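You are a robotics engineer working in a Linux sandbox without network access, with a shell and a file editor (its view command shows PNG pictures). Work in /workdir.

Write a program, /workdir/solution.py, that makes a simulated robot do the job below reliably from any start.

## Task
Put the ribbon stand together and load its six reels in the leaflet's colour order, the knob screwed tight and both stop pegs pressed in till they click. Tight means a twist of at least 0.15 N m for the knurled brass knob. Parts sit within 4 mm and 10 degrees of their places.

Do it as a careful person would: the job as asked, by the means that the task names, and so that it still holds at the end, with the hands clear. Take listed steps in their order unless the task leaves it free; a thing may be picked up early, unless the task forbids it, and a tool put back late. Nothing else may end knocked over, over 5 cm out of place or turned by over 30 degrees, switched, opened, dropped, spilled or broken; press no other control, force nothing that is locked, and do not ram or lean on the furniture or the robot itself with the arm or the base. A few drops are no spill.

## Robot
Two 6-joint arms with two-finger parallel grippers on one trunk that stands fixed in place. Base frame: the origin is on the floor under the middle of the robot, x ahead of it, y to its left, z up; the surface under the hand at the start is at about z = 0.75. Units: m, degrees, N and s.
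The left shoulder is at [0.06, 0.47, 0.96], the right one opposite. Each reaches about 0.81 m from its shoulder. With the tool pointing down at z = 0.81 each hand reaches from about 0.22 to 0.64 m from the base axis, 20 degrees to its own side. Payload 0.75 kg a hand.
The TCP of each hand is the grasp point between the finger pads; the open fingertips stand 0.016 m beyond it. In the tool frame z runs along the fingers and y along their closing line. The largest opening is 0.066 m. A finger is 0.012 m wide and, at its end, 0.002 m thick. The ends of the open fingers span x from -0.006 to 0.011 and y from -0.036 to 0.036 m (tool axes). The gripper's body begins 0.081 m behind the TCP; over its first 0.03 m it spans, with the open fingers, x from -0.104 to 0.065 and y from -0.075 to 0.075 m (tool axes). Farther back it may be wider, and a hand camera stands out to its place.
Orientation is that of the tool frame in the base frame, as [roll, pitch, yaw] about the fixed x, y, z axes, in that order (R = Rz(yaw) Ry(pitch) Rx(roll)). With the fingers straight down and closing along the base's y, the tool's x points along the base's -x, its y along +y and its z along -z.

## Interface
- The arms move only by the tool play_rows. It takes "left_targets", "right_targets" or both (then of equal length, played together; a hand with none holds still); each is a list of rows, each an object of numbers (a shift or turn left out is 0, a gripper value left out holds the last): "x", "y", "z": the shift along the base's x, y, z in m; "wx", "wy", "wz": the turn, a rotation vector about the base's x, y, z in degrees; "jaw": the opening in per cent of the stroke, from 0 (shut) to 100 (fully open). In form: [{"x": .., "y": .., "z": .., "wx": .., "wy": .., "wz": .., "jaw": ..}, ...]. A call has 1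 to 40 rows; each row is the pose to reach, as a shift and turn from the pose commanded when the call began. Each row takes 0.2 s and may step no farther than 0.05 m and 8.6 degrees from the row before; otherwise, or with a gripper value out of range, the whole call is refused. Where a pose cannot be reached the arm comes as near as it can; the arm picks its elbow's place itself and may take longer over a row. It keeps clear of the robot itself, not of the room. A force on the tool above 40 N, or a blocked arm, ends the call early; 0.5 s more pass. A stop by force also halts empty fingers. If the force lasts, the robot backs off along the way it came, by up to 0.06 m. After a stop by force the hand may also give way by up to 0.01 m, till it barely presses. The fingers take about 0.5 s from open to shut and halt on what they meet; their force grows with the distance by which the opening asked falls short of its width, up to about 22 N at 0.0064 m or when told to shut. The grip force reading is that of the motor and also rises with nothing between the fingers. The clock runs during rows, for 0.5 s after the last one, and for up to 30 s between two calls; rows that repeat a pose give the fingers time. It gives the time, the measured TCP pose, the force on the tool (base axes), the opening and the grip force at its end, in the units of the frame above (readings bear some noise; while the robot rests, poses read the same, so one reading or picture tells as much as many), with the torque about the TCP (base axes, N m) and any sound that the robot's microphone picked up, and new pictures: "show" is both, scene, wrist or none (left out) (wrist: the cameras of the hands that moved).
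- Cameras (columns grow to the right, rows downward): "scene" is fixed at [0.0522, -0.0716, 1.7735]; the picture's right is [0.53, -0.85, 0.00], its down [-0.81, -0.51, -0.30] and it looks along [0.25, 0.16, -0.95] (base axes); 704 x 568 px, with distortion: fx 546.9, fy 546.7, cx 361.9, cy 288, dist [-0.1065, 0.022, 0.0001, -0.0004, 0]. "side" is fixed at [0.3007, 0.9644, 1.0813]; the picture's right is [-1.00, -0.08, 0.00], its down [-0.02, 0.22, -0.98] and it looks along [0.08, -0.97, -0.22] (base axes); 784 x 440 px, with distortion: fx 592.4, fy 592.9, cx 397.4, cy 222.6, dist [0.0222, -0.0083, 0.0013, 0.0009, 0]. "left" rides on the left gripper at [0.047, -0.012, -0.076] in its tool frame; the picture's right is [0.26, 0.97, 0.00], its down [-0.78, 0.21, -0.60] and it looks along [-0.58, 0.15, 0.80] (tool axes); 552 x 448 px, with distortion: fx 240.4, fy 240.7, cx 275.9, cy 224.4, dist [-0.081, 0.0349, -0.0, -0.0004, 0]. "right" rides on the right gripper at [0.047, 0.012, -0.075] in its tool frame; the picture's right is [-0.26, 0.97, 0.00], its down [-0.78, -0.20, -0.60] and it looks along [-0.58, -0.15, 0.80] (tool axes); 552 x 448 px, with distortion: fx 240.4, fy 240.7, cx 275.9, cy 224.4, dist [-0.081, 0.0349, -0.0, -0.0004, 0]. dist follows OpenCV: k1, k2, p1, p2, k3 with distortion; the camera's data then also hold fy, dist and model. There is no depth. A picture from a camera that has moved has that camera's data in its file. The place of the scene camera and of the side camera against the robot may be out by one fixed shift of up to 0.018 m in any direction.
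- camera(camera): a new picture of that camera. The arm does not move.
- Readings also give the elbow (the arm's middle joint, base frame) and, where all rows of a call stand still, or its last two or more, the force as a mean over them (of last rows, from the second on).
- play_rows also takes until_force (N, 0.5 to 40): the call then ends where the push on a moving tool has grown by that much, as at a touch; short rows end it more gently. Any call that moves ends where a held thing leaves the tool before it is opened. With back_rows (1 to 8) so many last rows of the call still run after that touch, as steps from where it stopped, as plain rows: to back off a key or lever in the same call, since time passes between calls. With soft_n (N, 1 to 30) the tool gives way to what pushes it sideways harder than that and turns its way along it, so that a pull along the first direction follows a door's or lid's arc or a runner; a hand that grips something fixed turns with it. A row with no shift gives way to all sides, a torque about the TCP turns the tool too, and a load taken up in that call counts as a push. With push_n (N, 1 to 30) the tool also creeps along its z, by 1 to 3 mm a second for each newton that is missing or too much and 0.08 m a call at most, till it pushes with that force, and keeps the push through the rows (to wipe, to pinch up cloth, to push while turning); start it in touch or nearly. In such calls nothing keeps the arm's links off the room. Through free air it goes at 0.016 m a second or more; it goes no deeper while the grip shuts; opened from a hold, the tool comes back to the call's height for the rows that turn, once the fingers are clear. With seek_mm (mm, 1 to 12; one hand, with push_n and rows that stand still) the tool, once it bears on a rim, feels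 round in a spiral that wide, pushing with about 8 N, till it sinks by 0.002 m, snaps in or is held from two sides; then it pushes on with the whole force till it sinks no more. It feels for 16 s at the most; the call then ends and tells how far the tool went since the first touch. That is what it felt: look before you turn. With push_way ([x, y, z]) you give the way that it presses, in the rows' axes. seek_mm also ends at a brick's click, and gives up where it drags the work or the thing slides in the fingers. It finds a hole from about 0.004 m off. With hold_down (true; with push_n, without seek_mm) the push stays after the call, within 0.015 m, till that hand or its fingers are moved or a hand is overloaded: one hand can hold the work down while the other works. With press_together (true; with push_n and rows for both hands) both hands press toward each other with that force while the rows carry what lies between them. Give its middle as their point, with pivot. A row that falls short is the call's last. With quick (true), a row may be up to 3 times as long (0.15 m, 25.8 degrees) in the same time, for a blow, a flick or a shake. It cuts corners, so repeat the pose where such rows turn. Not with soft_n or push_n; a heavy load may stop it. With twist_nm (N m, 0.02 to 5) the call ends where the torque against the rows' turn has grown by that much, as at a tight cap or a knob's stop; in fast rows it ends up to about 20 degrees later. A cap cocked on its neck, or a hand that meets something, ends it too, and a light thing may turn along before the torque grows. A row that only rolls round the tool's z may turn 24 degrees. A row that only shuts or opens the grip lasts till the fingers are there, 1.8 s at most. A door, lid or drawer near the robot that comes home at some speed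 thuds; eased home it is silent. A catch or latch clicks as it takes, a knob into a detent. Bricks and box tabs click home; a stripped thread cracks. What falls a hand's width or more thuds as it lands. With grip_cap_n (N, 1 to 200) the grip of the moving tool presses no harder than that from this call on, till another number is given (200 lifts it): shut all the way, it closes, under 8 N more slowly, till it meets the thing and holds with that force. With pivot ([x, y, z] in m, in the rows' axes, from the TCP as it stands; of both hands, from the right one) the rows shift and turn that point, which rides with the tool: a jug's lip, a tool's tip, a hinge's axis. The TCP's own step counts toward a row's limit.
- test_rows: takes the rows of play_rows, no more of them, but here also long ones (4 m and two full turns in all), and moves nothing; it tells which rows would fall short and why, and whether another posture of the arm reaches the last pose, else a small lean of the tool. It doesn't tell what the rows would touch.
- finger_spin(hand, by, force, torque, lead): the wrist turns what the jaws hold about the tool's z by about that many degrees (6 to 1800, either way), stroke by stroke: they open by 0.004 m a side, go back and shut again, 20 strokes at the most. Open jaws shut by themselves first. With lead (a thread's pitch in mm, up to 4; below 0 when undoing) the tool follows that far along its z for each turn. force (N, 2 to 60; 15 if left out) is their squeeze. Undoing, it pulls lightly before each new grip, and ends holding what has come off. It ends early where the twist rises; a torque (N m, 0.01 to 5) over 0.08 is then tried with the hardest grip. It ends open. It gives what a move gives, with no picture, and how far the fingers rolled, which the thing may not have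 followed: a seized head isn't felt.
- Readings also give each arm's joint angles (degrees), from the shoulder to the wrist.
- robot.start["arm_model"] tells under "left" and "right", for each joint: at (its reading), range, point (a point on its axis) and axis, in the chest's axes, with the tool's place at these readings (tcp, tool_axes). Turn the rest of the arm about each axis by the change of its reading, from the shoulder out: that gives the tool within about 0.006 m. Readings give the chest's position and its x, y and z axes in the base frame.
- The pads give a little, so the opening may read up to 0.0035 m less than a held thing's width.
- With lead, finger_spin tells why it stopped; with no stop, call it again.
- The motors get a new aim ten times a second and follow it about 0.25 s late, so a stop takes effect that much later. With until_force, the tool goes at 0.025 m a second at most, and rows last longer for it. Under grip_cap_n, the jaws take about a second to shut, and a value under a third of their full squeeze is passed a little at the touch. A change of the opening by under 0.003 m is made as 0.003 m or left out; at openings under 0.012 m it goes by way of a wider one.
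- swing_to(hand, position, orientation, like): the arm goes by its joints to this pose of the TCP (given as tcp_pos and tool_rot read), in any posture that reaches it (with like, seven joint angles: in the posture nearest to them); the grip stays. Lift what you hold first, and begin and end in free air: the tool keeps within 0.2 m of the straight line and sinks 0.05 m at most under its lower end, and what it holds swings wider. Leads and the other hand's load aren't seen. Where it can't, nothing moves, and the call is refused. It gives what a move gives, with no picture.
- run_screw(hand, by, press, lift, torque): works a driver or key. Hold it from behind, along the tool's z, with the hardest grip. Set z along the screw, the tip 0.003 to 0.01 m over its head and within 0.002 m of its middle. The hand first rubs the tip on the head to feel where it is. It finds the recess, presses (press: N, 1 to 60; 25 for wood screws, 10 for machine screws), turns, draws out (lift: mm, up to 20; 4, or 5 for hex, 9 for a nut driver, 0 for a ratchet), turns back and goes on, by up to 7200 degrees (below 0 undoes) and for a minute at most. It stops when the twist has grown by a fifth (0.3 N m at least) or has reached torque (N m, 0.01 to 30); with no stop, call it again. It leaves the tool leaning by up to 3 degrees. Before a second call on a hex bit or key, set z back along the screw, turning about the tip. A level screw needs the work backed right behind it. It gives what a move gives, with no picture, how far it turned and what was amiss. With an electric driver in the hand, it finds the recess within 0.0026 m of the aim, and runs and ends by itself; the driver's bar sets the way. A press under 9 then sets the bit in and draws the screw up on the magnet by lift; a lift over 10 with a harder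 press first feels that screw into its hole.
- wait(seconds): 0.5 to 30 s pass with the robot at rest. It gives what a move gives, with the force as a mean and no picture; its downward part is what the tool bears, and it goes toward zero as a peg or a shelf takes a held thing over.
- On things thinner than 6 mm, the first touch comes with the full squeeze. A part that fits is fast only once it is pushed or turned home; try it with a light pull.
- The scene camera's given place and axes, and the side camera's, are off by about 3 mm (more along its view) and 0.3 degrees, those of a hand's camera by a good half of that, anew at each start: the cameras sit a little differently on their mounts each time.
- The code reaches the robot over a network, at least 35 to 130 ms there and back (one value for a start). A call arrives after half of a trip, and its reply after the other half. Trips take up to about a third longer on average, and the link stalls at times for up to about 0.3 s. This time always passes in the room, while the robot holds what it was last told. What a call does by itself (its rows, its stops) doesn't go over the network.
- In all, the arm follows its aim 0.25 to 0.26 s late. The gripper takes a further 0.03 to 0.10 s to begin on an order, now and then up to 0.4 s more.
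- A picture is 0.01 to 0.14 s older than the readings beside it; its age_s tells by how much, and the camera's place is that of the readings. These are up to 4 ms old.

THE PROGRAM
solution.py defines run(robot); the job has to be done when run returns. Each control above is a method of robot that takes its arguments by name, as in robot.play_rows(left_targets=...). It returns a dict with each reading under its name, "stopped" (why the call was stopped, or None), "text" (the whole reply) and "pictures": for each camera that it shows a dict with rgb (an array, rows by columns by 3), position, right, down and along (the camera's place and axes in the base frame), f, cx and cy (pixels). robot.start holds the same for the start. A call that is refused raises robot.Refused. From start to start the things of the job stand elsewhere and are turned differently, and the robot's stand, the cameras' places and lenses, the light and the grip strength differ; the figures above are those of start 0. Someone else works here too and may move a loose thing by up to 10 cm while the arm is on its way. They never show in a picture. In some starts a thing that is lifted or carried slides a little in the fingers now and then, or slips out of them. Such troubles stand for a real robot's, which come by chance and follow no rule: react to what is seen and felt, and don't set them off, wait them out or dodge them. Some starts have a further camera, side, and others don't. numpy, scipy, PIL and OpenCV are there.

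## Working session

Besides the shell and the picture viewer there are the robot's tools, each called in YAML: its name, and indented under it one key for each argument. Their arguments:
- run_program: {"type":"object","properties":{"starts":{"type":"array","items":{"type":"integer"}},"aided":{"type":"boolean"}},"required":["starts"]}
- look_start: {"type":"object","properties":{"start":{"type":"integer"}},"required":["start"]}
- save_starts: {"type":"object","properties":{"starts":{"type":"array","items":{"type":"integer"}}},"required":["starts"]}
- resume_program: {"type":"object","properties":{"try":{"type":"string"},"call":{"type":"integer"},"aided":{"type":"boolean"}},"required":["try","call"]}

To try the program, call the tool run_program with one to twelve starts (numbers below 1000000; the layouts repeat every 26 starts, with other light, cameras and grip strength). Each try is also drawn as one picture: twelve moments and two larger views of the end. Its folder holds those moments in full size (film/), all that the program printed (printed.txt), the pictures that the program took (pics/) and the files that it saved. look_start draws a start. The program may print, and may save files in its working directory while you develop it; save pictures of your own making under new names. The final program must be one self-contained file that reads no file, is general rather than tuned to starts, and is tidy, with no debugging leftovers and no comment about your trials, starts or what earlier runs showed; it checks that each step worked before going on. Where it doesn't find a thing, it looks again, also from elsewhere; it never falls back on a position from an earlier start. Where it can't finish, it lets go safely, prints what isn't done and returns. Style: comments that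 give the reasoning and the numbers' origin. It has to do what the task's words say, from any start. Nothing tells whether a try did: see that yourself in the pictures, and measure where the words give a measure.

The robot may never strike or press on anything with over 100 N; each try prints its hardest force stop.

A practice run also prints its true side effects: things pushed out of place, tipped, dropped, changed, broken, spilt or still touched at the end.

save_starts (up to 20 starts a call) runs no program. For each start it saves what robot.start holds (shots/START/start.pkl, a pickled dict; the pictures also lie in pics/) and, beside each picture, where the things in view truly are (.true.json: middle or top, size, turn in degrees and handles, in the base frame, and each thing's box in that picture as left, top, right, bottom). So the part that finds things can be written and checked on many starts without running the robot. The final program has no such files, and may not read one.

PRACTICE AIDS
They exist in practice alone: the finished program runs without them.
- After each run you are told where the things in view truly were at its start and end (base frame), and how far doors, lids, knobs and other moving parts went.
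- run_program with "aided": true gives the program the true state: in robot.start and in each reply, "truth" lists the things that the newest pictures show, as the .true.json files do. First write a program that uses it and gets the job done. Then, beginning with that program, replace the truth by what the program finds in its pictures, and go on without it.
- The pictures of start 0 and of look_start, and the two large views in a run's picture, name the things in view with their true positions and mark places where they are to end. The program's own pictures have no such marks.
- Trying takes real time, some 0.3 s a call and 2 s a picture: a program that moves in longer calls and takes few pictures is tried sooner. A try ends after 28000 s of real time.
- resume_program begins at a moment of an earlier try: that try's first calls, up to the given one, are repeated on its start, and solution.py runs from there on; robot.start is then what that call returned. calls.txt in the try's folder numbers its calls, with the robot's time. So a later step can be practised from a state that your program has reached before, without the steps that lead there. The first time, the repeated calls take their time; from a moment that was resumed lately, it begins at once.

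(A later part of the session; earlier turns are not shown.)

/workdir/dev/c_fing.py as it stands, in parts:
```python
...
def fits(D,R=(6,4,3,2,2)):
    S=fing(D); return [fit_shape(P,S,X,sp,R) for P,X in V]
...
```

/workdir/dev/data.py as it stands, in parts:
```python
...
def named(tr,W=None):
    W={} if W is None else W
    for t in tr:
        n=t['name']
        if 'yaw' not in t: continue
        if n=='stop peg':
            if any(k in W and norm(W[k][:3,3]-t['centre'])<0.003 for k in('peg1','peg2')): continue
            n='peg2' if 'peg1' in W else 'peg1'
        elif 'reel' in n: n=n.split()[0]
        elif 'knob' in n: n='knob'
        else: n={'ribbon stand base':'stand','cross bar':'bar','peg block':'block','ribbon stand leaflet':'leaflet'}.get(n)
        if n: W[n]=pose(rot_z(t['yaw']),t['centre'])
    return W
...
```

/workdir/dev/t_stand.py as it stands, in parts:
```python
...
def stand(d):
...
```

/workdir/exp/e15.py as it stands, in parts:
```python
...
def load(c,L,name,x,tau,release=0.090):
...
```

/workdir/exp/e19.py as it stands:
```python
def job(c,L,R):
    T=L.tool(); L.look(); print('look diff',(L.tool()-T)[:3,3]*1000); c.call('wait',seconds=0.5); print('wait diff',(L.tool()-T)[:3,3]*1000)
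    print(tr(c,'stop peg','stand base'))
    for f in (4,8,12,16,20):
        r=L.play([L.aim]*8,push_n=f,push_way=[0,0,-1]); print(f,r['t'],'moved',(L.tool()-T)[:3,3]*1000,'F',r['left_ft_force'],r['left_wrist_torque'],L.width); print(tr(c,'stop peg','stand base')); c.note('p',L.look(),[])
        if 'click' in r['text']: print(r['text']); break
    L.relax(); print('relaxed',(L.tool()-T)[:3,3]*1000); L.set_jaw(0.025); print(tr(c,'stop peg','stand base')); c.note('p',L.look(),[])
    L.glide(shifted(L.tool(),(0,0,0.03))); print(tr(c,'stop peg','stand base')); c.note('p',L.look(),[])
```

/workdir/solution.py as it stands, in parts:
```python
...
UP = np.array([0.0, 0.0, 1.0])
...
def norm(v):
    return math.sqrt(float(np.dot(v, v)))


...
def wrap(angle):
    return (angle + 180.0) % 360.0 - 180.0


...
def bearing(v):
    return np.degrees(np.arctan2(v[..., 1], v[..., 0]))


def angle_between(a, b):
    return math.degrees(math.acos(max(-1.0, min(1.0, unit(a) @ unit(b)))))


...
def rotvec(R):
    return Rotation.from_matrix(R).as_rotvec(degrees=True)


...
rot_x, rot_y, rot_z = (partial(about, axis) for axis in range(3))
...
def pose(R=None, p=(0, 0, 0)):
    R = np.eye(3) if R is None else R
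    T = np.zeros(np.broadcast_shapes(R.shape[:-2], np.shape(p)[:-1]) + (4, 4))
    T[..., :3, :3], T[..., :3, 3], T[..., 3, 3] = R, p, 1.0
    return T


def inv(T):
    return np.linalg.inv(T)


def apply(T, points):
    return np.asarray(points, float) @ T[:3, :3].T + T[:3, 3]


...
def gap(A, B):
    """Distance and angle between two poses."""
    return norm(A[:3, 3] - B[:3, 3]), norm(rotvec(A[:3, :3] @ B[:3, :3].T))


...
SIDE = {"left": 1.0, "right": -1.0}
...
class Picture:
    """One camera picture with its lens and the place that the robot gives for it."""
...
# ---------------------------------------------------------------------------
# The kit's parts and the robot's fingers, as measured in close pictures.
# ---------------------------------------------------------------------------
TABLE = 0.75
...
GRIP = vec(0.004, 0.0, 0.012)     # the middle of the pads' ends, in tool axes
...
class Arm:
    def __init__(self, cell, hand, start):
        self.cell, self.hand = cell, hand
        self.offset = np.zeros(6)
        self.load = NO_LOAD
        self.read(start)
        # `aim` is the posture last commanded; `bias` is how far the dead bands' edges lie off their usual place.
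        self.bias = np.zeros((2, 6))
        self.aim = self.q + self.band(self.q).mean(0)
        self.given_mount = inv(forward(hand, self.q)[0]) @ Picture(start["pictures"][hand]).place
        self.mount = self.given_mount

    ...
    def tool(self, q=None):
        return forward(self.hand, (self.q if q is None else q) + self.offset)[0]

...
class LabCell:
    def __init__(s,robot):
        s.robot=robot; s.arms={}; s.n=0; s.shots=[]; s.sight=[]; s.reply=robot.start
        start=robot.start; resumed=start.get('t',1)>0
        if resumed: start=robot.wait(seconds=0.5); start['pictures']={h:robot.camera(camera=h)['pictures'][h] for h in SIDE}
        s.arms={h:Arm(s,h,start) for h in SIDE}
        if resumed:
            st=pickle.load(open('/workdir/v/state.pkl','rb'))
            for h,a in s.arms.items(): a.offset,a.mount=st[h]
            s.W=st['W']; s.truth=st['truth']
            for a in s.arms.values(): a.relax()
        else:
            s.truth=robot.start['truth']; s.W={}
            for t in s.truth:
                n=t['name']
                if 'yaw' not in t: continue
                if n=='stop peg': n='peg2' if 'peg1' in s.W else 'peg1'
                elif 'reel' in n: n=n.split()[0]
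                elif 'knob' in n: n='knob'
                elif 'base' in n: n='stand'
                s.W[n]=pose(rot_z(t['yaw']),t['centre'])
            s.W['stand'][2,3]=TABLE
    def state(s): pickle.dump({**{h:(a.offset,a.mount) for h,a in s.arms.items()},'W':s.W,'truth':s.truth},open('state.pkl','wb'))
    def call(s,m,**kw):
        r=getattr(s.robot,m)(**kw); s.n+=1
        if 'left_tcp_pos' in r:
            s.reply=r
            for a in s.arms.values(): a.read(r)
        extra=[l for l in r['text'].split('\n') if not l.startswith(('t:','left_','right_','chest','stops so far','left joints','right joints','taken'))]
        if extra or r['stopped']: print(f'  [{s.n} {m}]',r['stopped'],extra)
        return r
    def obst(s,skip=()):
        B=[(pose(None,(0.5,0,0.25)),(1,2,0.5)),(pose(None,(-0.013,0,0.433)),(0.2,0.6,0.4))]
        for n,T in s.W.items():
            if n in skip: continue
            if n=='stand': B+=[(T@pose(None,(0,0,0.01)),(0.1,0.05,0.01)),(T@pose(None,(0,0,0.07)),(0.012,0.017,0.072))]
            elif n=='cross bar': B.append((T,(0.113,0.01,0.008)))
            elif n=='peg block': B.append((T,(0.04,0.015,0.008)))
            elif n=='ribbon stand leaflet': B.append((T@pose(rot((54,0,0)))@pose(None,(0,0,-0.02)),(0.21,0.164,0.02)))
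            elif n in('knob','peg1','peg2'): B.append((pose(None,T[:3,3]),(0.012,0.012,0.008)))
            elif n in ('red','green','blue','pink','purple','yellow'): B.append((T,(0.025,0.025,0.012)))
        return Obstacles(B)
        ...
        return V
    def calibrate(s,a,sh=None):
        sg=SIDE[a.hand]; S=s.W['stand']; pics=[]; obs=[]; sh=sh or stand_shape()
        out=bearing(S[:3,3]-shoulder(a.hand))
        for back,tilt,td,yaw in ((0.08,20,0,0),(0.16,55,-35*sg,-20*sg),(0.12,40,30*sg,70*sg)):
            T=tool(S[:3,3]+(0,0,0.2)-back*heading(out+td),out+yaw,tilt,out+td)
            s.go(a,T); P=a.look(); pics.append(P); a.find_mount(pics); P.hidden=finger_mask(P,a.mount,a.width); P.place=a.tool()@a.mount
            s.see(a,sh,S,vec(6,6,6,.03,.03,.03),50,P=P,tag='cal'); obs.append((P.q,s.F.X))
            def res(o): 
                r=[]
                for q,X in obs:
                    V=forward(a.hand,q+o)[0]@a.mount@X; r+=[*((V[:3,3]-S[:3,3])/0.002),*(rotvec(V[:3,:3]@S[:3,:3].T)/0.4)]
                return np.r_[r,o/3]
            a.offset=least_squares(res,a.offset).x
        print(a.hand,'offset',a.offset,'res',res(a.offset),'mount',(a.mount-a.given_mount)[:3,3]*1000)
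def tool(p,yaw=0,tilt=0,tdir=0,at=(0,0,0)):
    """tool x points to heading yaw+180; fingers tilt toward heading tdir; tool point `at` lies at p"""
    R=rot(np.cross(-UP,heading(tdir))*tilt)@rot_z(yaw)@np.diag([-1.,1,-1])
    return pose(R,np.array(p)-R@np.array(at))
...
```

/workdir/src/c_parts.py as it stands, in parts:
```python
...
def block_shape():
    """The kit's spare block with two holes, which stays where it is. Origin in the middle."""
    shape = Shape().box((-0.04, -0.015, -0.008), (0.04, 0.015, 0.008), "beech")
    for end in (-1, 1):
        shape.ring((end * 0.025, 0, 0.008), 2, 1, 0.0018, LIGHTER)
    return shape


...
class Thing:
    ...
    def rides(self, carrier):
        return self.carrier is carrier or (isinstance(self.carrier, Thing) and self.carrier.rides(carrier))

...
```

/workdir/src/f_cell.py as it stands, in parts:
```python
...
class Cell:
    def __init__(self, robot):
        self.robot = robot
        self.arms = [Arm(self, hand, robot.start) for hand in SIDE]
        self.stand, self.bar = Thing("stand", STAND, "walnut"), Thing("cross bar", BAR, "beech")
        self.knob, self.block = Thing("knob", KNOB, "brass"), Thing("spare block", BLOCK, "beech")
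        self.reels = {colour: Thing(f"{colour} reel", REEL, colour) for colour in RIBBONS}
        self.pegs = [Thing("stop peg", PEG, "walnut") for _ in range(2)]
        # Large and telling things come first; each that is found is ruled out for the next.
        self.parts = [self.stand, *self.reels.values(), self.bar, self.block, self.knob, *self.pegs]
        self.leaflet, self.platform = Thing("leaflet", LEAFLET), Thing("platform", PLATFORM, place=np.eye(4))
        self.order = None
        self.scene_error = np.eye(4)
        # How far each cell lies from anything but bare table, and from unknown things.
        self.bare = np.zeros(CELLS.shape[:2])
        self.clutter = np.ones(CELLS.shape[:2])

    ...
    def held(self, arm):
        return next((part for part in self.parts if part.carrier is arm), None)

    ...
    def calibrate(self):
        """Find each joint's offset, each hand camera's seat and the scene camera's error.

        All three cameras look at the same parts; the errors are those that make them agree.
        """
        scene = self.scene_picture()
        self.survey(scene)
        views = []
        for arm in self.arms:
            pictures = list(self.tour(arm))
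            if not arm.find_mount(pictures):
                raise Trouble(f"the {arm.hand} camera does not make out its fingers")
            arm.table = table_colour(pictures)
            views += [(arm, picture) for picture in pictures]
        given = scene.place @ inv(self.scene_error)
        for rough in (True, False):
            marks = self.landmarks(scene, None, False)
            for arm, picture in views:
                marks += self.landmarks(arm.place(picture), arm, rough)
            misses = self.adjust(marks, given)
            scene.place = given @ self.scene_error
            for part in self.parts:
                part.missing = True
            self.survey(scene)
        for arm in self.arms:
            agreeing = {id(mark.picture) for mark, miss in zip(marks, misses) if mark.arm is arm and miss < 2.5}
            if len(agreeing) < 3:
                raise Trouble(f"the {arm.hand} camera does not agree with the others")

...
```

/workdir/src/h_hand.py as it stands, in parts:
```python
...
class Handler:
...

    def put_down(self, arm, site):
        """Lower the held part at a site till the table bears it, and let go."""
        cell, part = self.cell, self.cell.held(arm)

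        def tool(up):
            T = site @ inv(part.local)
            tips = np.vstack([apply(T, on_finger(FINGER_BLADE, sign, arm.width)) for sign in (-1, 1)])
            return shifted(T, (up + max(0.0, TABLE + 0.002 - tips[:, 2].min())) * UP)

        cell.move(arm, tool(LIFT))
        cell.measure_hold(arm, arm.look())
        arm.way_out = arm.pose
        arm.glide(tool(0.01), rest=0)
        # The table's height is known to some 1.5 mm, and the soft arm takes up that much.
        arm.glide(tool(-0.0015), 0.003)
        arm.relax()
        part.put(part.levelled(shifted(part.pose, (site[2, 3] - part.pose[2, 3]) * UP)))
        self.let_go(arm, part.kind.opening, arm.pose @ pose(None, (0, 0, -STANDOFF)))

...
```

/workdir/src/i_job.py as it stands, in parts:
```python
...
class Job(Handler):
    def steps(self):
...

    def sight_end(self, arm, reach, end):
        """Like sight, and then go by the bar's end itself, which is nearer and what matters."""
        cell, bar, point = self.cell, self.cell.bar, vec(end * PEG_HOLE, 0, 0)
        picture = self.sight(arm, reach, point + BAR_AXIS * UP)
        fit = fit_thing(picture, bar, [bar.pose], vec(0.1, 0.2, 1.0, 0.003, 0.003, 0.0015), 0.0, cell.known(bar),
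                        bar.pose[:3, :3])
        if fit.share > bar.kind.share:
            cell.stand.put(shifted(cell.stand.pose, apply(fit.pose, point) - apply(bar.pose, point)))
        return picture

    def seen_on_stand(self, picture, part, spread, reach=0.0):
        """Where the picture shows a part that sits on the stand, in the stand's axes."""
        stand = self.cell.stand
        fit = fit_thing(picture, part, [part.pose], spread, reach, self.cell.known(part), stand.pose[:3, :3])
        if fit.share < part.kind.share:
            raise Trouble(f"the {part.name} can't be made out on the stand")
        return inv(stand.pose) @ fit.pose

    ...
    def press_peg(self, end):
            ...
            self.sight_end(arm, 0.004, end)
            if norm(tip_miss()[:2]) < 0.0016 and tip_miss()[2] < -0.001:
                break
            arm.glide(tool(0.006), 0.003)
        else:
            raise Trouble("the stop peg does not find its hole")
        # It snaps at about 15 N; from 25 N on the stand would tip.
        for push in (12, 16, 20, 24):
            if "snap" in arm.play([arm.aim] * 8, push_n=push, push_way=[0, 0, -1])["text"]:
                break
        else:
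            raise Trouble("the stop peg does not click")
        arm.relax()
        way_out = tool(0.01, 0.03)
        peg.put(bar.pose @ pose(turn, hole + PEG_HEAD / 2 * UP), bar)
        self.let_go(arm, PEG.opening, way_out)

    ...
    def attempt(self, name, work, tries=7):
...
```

```bash
cd /workdir; cat > exp/debug.py <<'E'


# ======================= development only: logging, overlays, resume =======================
import pickle, os, sys, time, traceback
np.set_printoptions(precision=1, suppress=True, linewidth=200)
class D:
    n = 0; t = 0.0; k = 0; truth = []; job = None; pics = {}; log = None; last = None
def log(*a):
    D.log.write(f"{D.n:4d} {D.t:6.1f} " + " ".join(str(x) for x in a) + "\n"); D.log.flush()
_print = print
def print(*a):
    _print(f"[{D.n}]", *a); log("!!!", *a)
def true_of(name):
    key = {"stand": "stand base", "knob": "knurled", "spare block": "peg block"}.get(name, name.replace(" reel", " ribbon reel"))
    return [t for t in D.truth if key in t["name"] and "yaw" in t]
def true_rel(name):
    s = true_of("stand"); out = []
    for t in true_of(name):
        if name == "stand" or not s: out.append(f"{t['centre']} y{t['yaw']:.0f} t{t['tilt']}")
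        else:
            S = pose(rot_z(s[0]["yaw"]), (*s[0]["centre"][:2], TABLE)); out.append(f"{apply(inv(S), t['centre'])*1000} y{wrap(t['yaw']-s[0]['yaw']):.0f} t{t['tilt']}")
    return " ".join(out)
_call = Cell.call
def call(self, control, **kw):
    try: r = _call(self, control, **kw)
    except Refusal as e:
        log("REFUSED", str(e)[:200]); raise
    D.n += 1; D.t = r.get("t", D.t); D.last = r
    if r.get("pictures") and r.get("truth"): D.truth = r["truth"]
    extra = [l[:160] for l in r["text"].split("\n") if not l.startswith(("t:", "left_", "right_", "chest", "stops so far", "left joints", "right joints", "taken", "truth"))]
    if extra and control != "camera": log("  >>", control, extra)
    return r
Cell.call = call
_pic_init = Picture.__init__
def pic_init(self, data):
    _pic_init(self, data); self.no = D.n; self.raw = {k: v for k, v in data.items() if k != "rgb"}
Picture.__init__ = pic_init
_fit_thing = fit_thing
def fit_thing(picture, thing, guesses, spread, reach, others, axes=np.eye(3), tries=3):
    fit = _fit_thing(picture, thing, guesses, spread, reach, others, axes, tries)
    who = sys._getframe(1).f_code.co_name
    if who not in ("search", "landmarks", "survey") or (who == "survey" and fit.share < 0.6):
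        G = guesses[0]
        log(f"    fit {who} {thing.name} pic {picture.no} share {fit.share:.2f} n {fit.amount:.0f} off", (fit.pose - G)[:3, 3] * 1000, rotvec(fit.pose[:3, :3] @ G[:3, :3].T))
        pickle.dump((picture.no, who, thing.name, D.job.cell.parts.index(thing), picture.raw, picture.place, np.packbits(picture.hidden), list(guesses), spread, reach, axes, fit.pose,
                     [(D.job.cell.parts.index(o) if o in D.job.cell.parts else -1, o.pose, o.rides(thing)) for o in others], thing.pose), D.fits)
        D.fits.flush()
        if picture.no not in D.pics:
            D.pics[picture.no] = 1; cv2.imwrite(f"ov/{picture.no:04d}.png", picture.rgb.astype(np.uint8)[:, :, ::-1])
    return fit
def wrap_method(cls, name, before=None, after=None):
    old = getattr(cls, name)
    def new(self, *a, **k):
        if before: before(self, *a, **k)
        n = D.n; r = old(self, *a, **k)
        if after: after(self, r, D.n - n, *a, **k)
        return r
    setattr(cls, name, new)
def desc(g):
    T = g.site @ inv(g.hold.part); return f"{g.arm.hand} tilt {angle_between(T[:3,2],-UP):.0f} cost {g.cost:.1f} at {g.site[:3,3]*1000} final {g.hold.final}"
def rel(cell, part): 
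    r = inv(cell.stand.pose) @ part.pose; return f"{r[:3,3]*1000} z{r[:3,2]*57.3} x{r[:3,0]*57.3}"
def force(a): return np.array(D.last.get(a.hand + "_ft_force", [0, 0, 0]))
wrap_method(Arm, "settle", after=lambda s, r, n, T, tip=GRIP, *a, **k: log("  settle", r, n, (apply(s.pose, tip) - apply(T, tip)) * 1000, f"{gap(s.pose,T)[1]:.1f}", "q", s.q))
wrap_method(Arm, "roll", after=lambda s, r, n, *a, **k: log("  roll", f"q6 {s.q[5]:.0f} lag {s.aim[5]-s.q[5]:.1f} tq", s.torque[2], "F", force(s), "w", s.width, s.pose[:3, 3] * 1000))
wrap_method(Arm, "travel", after=lambda s, r, n, goal, *a, **k: log("  travel", s.hand, n, "miss", (s.pose - s.tool(goal))[:3, 3] * 1000, "q", s.q))
wrap_method(Arm, "set_jaw", after=lambda s, r, n, *a, **k: log("  jaw", a, s.width))
wrap_method(Arm, "play", after=lambda s, r, n, *a, **k: k.get("push_way") and log("  push", k["push_n"], s.pose[:3, 3] * 1000, "F", force(s)))
wrap_method(Handler, "pick", before=lambda s, p, g: log("PICK", p.name, desc(g)),
            after=lambda s, r, n, p, g: log("  held", p.name, g.arm.width, (p.local - g.hold.part)[:3, 3] * 1000, rotvec(p.local[:3, :3] @ g.hold.part[:3, :3].T)))
wrap_method(Handler, "put_down", before=lambda s, a, site: log("PUT", s.cell.held(a).name, site[:3, 3] * 1000, f"{bearing(site[:3,0]):.0f}"))
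wrap_method(Job, "advance", after=lambda s, r, n, a, T, slack: log("  advance lag", (a.pose - T)[:3, 3] * 1000, "F", force(a)))
def sighted(s, r, n, a, *x):
    p = s.cell.held(a)
    if p: log("  sight", p.name, rel(s.cell, p), "TRUE", true_rel(p.name))
wrap_method(Job, "sight", after=lambda s, r, n, a, *x: sys._getframe(2).f_code.co_name != "sight_end" and sighted(s, r, n, a))
wrap_method(Job, "sight_end", after=sighted)
wrap_method(Job, "seen_on_stand", after=lambda s, r, n, pic, p, *a: log("  on stand", p.name, r[:3, 3] * 1000, f"yaw {bearing(r[:3,0]):.1f}", "TRUE", true_rel(p.name)))
def surveyed(c, r, n, *a):
    bad = []
    for p in c.parts:
        ts = true_of(p.name)
        if p.carrier is None and not p.known: bad.append(p.name + " unknown")
        elif p.carrier is None and ts:
            d = min(norm((p.pose[:3, 3] - t["centre"])[:2]) for t in ts)
            if d > 0.012: bad.append(f"{p.name} off {d*1000:.0f}")
    log("survey", bad)
wrap_method(Cell, "survey", after=surveyed)
wrap_method(Cell, "find", after=lambda c, r, n, pic, p: log("    find", p.name, r, p.pose[:3, 3] * 1000 if r else "", p.kind.rests.index(p.rest), "pic", pic.no))
wrap_method(Cell, "calibrate", after=lambda c, r, n: log("calibrated", [a.offset for a in c.arms], [(a.mount - a.given_mount)[:3, 3] * 1000 for a in c.arms], c.order))
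def dump(job, steps):
    c = job.cell; who = lambda t: None if t.carrier is None else t.carrier.hand if isinstance(t.carrier, Arm) else c.parts.index(t.carrier)
    pickle.dump(dict(arms=[{k: getattr(a, k) for k in ("offset", "table", "bias", "aim", "given_mount", "mount", "way_out", "q", "width")} for a in c.arms],
                     parts=[(t.local, who(t), t.kind.rests.index(t.rest), t.missing) for t in c.parts], leaflet=c.leaflet.local,
                     cell={k: getattr(c, k) for k in ("order", "scene_error")}, maps=(c.bare.astype(np.float16), c.clutter.astype(np.float16)), left=len(steps)), open(f"ov/state_{D.n:04d}.pkl", "wb"))
def restore(job, st):
    c = job.cell
    for a, d in zip(c.arms, st["arms"]): a.__dict__.update(d)
    for t, (local, who, rest, missing) in zip(c.parts, st["parts"]):
        t.local, t.rest, t.missing = local, t.kind.rests[rest], missing
        t.carrier = None if who is None else c.arms[list(SIDE).index(who)] if isinstance(who, str) else c.parts[who]
    c.leaflet.local = st["leaflet"]; c.__dict__.update(st["cell"]); c.bare, c.clutter = (m.astype(float) for m in st["maps"])
wrap_method(Job, "do", before=lambda s, steps: (log("=== STEP", steps[0].name, f"cpu {time.process_time():.0f}"), dump(s, steps)))
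_job_init = Job.__init__
def job_init(self, cell):
    _job_init(self, cell); D.job = self
Job.__init__ = job_init
_run = run
def run(robot):
    os.makedirs("ov", exist_ok=True); D.log = open("log.txt", "w"); D.fits = open("ov/fits.pkl", "wb"); D.truth = robot.start.get("truth", [])
    try:
        if robot.start.get("t", 1) == 0: return _run(robot)
        st = pickle.load(open("/workdir/v/state.pkl", "rb")); D.n = st["call"] + 3
        robot.start = robot.wait(seconds=0.5); robot.start["pictures"] = {h: robot.camera(camera=h)["pictures"][h] for h in SIDE}
        job = Job(Cell(robot)); restore(job, st); steps = job.steps()[-st["left"]:]
        for _ in range(st.get("count", 99)):
            if steps: job.attempt(steps[0].name, partial(job.do, steps), st.get("tries", 7)); steps.pop(0)
    except Exception:
        log(traceback.format_exc()); _print(traceback.format_exc()[-600:])
    finally:
        _print(f"calls {D.n} t {D.t:.0f} cpu {time.process_time():.0f}")
E
cat > dev/build.sh <<'E'
#!/bin/bash
cd /workdir
cat src/[a-z]_*.py "$@" > solution.py
python3 -m py_compile solution.py && wc -l solution.py
E
sed -i 's/if D.truth\b/if D.truth/' exp/debug.py
dev/build.sh exp/debug.py; python3 -m pyflakes solution.py 2>/dev/null | head
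```

```text
2353 solution.py
```

run_program:
  starts: [24,13,10]
  aided: true

```text
start 24: the program ran to its end; ended at 188 s after 93 calls; force stops 1, the hardest at 40 N; side effects: none; picture: runs/030_start24/film.png
truly, at the start (base frame, m): ribbon stand base middle [0.498, 0.205, 0.82], turned 81.0 degrees; cross bar middle [0.264, 0.002, 0.758], turned -93.0 degrees; purple ribbon reel middle [0.366, 0.127, 0.762], turned -115.0 degrees; blue ribbon reel middle [0.56, 0.431, 0.762], turned -168.0 degrees; green ribbon reel middle [0.366, -0.107, 0.762], turned 96.0 degrees; yellow ribbon reel middle [0.328, 0.359, 0.762], turned 79.0 degrees; pink ribbon reel middle [0.545, -0.023, 0.762], turned -25.0 degrees; red ribbon reel middle [0.528, -0.123, 0.762], turned 174.0 degrees; knurled brass knob middle [0.413, 0.062, 0.758], turned -6.0 degrees; stop peg middle [0.47, 0.021, 0.756], turned 102.0 degrees; stop peg middle [0.438, -0.095, 0.756], turned 15.0 degrees; peg block middle [0.35, 0.025, 0.758], turned -90.0 degrees; spacer strip middle [0.37, -0.35, 0.754], turned -88.0 degrees; purple album page middle [0.545, -0.34, 0.77], turned -89.0 degrees; spacer strip middle [0.37, -0.403, 0.754], turned -91.0 degrees; spacer strip middle [0.37, -0.456, 0.754], turned -89.0 degrees
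truly, at the end (base frame, m): ribbon stand base middle [0.431, 0.305, 0.82], turned 65.0 degrees; cross bar middle [0.431, 0.305, 0.873], turned -114.0 degrees; purple ribbon reel middle [0.366, 0.127, 0.762], turned -115.0 degrees; blue ribbon reel middle [0.56, 0.431, 0.762], turned -168.0 degrees; green ribbon reel middle [0.366, -0.107, 0.762], turned 96.0 degrees; yellow ribbon reel middle [0.328, 0.359, 0.762], turned 79.0 degrees; pink ribbon reel middle [0.545, -0.023, 0.762], turned -25.0 degrees; red ribbon reel middle [0.528, -0.123, 0.762], turned 174.0 degrees; knurled brass knob middle [0.413, 0.062, 0.758], turned -6.0 degrees; stop peg middle [0.47, 0.021, 0.756], turned 102.0 degrees; stop peg middle [0.438, -0.095, 0.756], turned 15.0 degrees; teal t-shirt middle [0.412, 0.552, 0.772], its own corners (two of the hem, then the upper outer ends) [[0.361, 0.545, 0.755], [0.38, 0.554, 0.752], [0.45, 0.495, 0.751], [0.328, 0.63, 0.751]], the middle of its top edge [0.46, 0.597, 0.752], 23% lying open; album back board middle [0.37, -0.65, 0.788], turned -90.0 degrees; spacer strip middle [0.37, -0.509, 0.754], turned -92.0 degrees; spacer strip middle [0.37, -0.456, 0.754], turned -89.0 degrees; spacer strip middle [0.37, -0.403, 0.754], turned -91.0 degrees
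[90] cross bar: the left arm was stopped: stopped in row 21 (left hand): the force on the tool passed its limit at 40 N (the readings are from after the stop); the commanded pose is now the measured one
r, BAR_WAY)
                ~~~~~~~~~~^^^^^^^^^^^^^^
  File "solution.py", line 1837, in fetch
    cost, end = planner.best_turn(arm, way, part.local)
                ~~~~~~~~~~~~~~~~~^^^^^^^^^^^^^^^^^^^^^^
  File "solution.py", line 1624, in best_turn
    costs = self.way_costs(arm, way, part, self.cell.stand.pose, self.cell.obstacles(*self.assembly()))
  File "solution.py", line 1620, in way_costs
    return arm.strain(stands[..., None, None, :, :] @ way.poses @ inv(part), way.kind.opening, obstacles) + way.costs
           ^^^^^^^^^^
AttributeError: 'Thing' object has no attribute 'strain'

calls 93 t 188 cpu 48

start 13: the program ran to its end; ended at 259 s after 125 calls; force stops 1, the hardest at 40 N; side effects: none; picture: runs/030_start13/film.png
truly, at the start (base frame, m): ribbon stand base middle [0.449, 0.119, 0.82], turned -98.0 degrees; cross bar middle [0.271, 0.085, 0.758], turned 108.0 degrees; purple ribbon reel middle [0.303, 0.29, 0.762], turned 132.0 degrees; blue ribbon reel middle [0.521, 0.436, 0.762], turned -2.0 degrees; green ribbon reel middle [0.476, -0.083, 0.762], turned 178.0 degrees; yellow ribbon reel middle [0.528, 0.304, 0.762], turned -8.0 degrees; pink ribbon reel middle [0.287, -0.154, 0.762], turned 77.0 degrees; red ribbon reel middle [0.388, -0.176, 0.762], turned -8.0 degrees; knurled brass knob middle [0.417, -0.076, 0.758], turned 102.0 degrees; stop peg middle [0.277, 0.36, 0.756], turned -144.0 degrees; stop peg middle [0.555, 0.066, 0.756], turned -70.0 degrees; peg block middle [0.35, 0.025, 0.758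], turned -90.0 degrees; spacer strip middle [0.37, -0.35, 0.754], turned -88.0 degrees; purple album page middle [0.545, -0.34, 0.77], turned -89.0 degrees; spacer strip middle [0.37, -0.403, 0.754], turned -91.0 degrees; spacer strip middle [0.37, -0.456, 0.754], turned -89.0 degrees
truly, at the end (base frame, m): ribbon stand base middle [0.463, 0.127, 0.82], turned -108.0 degrees; cross bar middle [0.463, 0.127, 0.873], turned 70.0 degrees; purple ribbon reel middle [0.303, 0.29, 0.762], turned 132.0 degrees; blue ribbon reel middle [0.521, 0.436, 0.762], turned -2.0 degrees; green ribbon reel middle [0.476, -0.083, 0.762], turned 178.0 degrees; yellow ribbon reel middle [0.528, 0.304, 0.762], turned -8.0 degrees; pink ribbon reel middle [0.287, -0.154, 0.762], turned 77.0 degrees; red ribbon reel middle [0.388, -0.176, 0.762], turned -8.0 degrees; knurled brass knob middle [0.417, -0.076, 0.758], turned 102.0 degrees; stop peg middle [0.277, 0.36, 0.756], turned -144.0 degrees; stop peg middle [0.555, 0.066, 0.756], turned -70.0 degrees; teal t-shirt middle [0.413, 0.552, 0.772], its own corners (two of the hem, then the upper outer ends) [[0.361, 0.545, 0.755], [0.38, 0.553, 0.752], [0.45, 0.495, 0.751], [0.328, 0.63, 0.751]], the middle of its top edge [0.46, 0.596, 0.752], 23% lying open; album back board middle [0.37, -0.65, 0.788], turned -90.0 degrees; spacer strip middle [0.37, -0.509, 0.754], turned -92.0 degrees; spacer strip middle [0.37, -0.456, 0.754], turned -89.0 degrees; spacer strip middle [0.37, -0.403, 0.754], turned -91.0 degrees
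[59] cross bar: the cross bar does not go on
[76] cross bar: the cross bar does not go on
[97] cross bar: the cross bar does not go on
[122] cross bar: the left arm was stopped: stopped in row 2 (left hand): the force on the tool passed its limit at 40 N (the readings are from after the stop); the commanded pose is now the measured one
r, BAR_WAY)
                ~~~~~~~~~~^^^^^^^^^^^^^^
  File "solution.py", line 1837, in fetch
    cost, end = planner.best_turn(arm, way, part.local)
                ~~~~~~~~~~~~~~~~~^^^^^^^^^^^^^^^^^^^^^^
  File "solution.py", line 1624, in best_turn
    costs = self.way_costs(arm, way, part, self.cell.stand.pose, self.cell.obstacles(*self.assembly()))
  File "solution.py", line 1620, in way_costs
    return arm.strain(stands[..., None, None, :, :] @ way.poses @ inv(part), way.kind.opening, obstacles) + way.costs
           ^^^^^^^^^^
AttributeError: 'Thing' object has no attribute 'strain'

calls 125 t 259 cpu 49

start 10: the program ran to its end; ended at 182 s after 83 calls; force stops 1, the hardest at 40 N; side effects: none; picture: runs/030_start10/film.png
truly, at the start (base frame, m): ribbon stand base middle [0.528, 0.184, 0.82], turned 87.0 degrees; cross bar middle [0.337, 0.23, 0.758], turned 101.0 degrees; purple ribbon reel middle [0.322, -0.028, 0.762], turned 37.0 degrees; blue ribbon reel middle [0.38, 0.398, 0.762], turned 94.0 degrees; green ribbon reel middle [0.425, -0.126, 0.762], turned 7.0 degrees; yellow ribbon reel middle [0.571, 0.37, 0.762], turned 21.0 degrees; pink ribbon reel middle [0.451, -0.027, 0.762], turned -98.0 degrees; red ribbon reel middle [0.581, -0.087, 0.762], turned -28.0 degrees; knurled brass knob middle [0.53, 0.036, 0.758], turned 27.0 degrees; stop peg middle [0.34, -0.109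, 0.756], turned 165.0 degrees; stop peg middle [0.609, -0.181, 0.756], turned 7.0 degrees; peg block middle [0.4, 0.075, 0.758], turned -90.0 degrees; spacer strip middle [0.42, -0.3, 0.754], turned -88.0 degrees; spacer strip middle [0.42, -0.353, 0.754], turned -91.0 degrees; spacer strip middle [0.42, -0.406, 0.754], turned -89.0 degrees; purple album page middle [0.595, -0.29, 0.77], turned -89.0 degrees
truly, at the end (base frame, m): ribbon stand base middle [0.493, 0.161, 0.82], turned 87.0 degrees; cross bar middle [0.493, 0.16, 0.873], turned 90.0 degrees; purple ribbon reel middle [0.322, -0.028, 0.762], turned 37.0 degrees; blue ribbon reel middle [0.38, 0.398, 0.762], turned 94.0 degrees; green ribbon reel middle [0.425, -0.126, 0.762], turned 7.0 degrees; yellow ribbon reel middle [0.571, 0.37, 0.762], turned 21.0 degrees; pink ribbon reel middle [0.451, -0.027, 0.762], turned -98.0 degrees; red ribbon reel middle [0.581, -0.087, 0.762], turned -28.0 degrees; knurled brass knob middle [0.53, 0.036, 0.758], turned 27.0 degrees; stop peg middle [0.34, -0.109, 0.756], turned 165.0 degrees; stop peg middle [0.609, -0.181, 0.756], turned 7.0 degrees; teal t-shirt middle [0.462, 0.602, 0.772], its own corners (two of the hem, then the upper outer ends) [[0.411, 0.595, 0.755], [0.43, 0.604, 0.752], [0.5, 0.545, 0.751], [0.378, 0.68, 0.751]], the middle of its top edge [0.51, 0.647, 0.752], 23% lying open; album back board middle [0.42, -0.6, 0.788], turned -90.0 degrees; spacer strip middle [0.42, -0.459, 0.754], turned -92.0 degrees; spacer strip middle [0.42, -0.406, 0.754], turned -89.0 degrees; blue album page middle [0.595, -0.6, 0.77], turned -88.0 degrees
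[80] cross bar: the left arm was stopped: stopped in row 2 (left hand): the force on the tool passed its limit at 40 N (the readings are from after the stop); the commanded pose is now the measured one
r, BAR_WAY)
                ~~~~~~~~~~^^^^^^^^^^^^^^
  File "solution.py", line 1837, in fetch
    cost, end = planner.best_turn(arm, way, part.local)
                ~~~~~~~~~~~~~~~~~^^^^^^^^^^^^^^^^^^^^^^
  File "solution.py", line 1624, in best_turn
    costs = self.way_costs(arm, way, part, self.cell.stand.pose, self.cell.obstacles(*self.assembly()))
  File "solution.py", line 1620, in way_costs
    return arm.strain(stands[..., None, None, :, :] @ way.poses @ inv(part), way.kind.opening, obstacles) + way.costs
           ^^^^^^^^^^
AttributeError: 'Thing' object has no attribute 'strain'

calls 83 t 182 cpu 49
```

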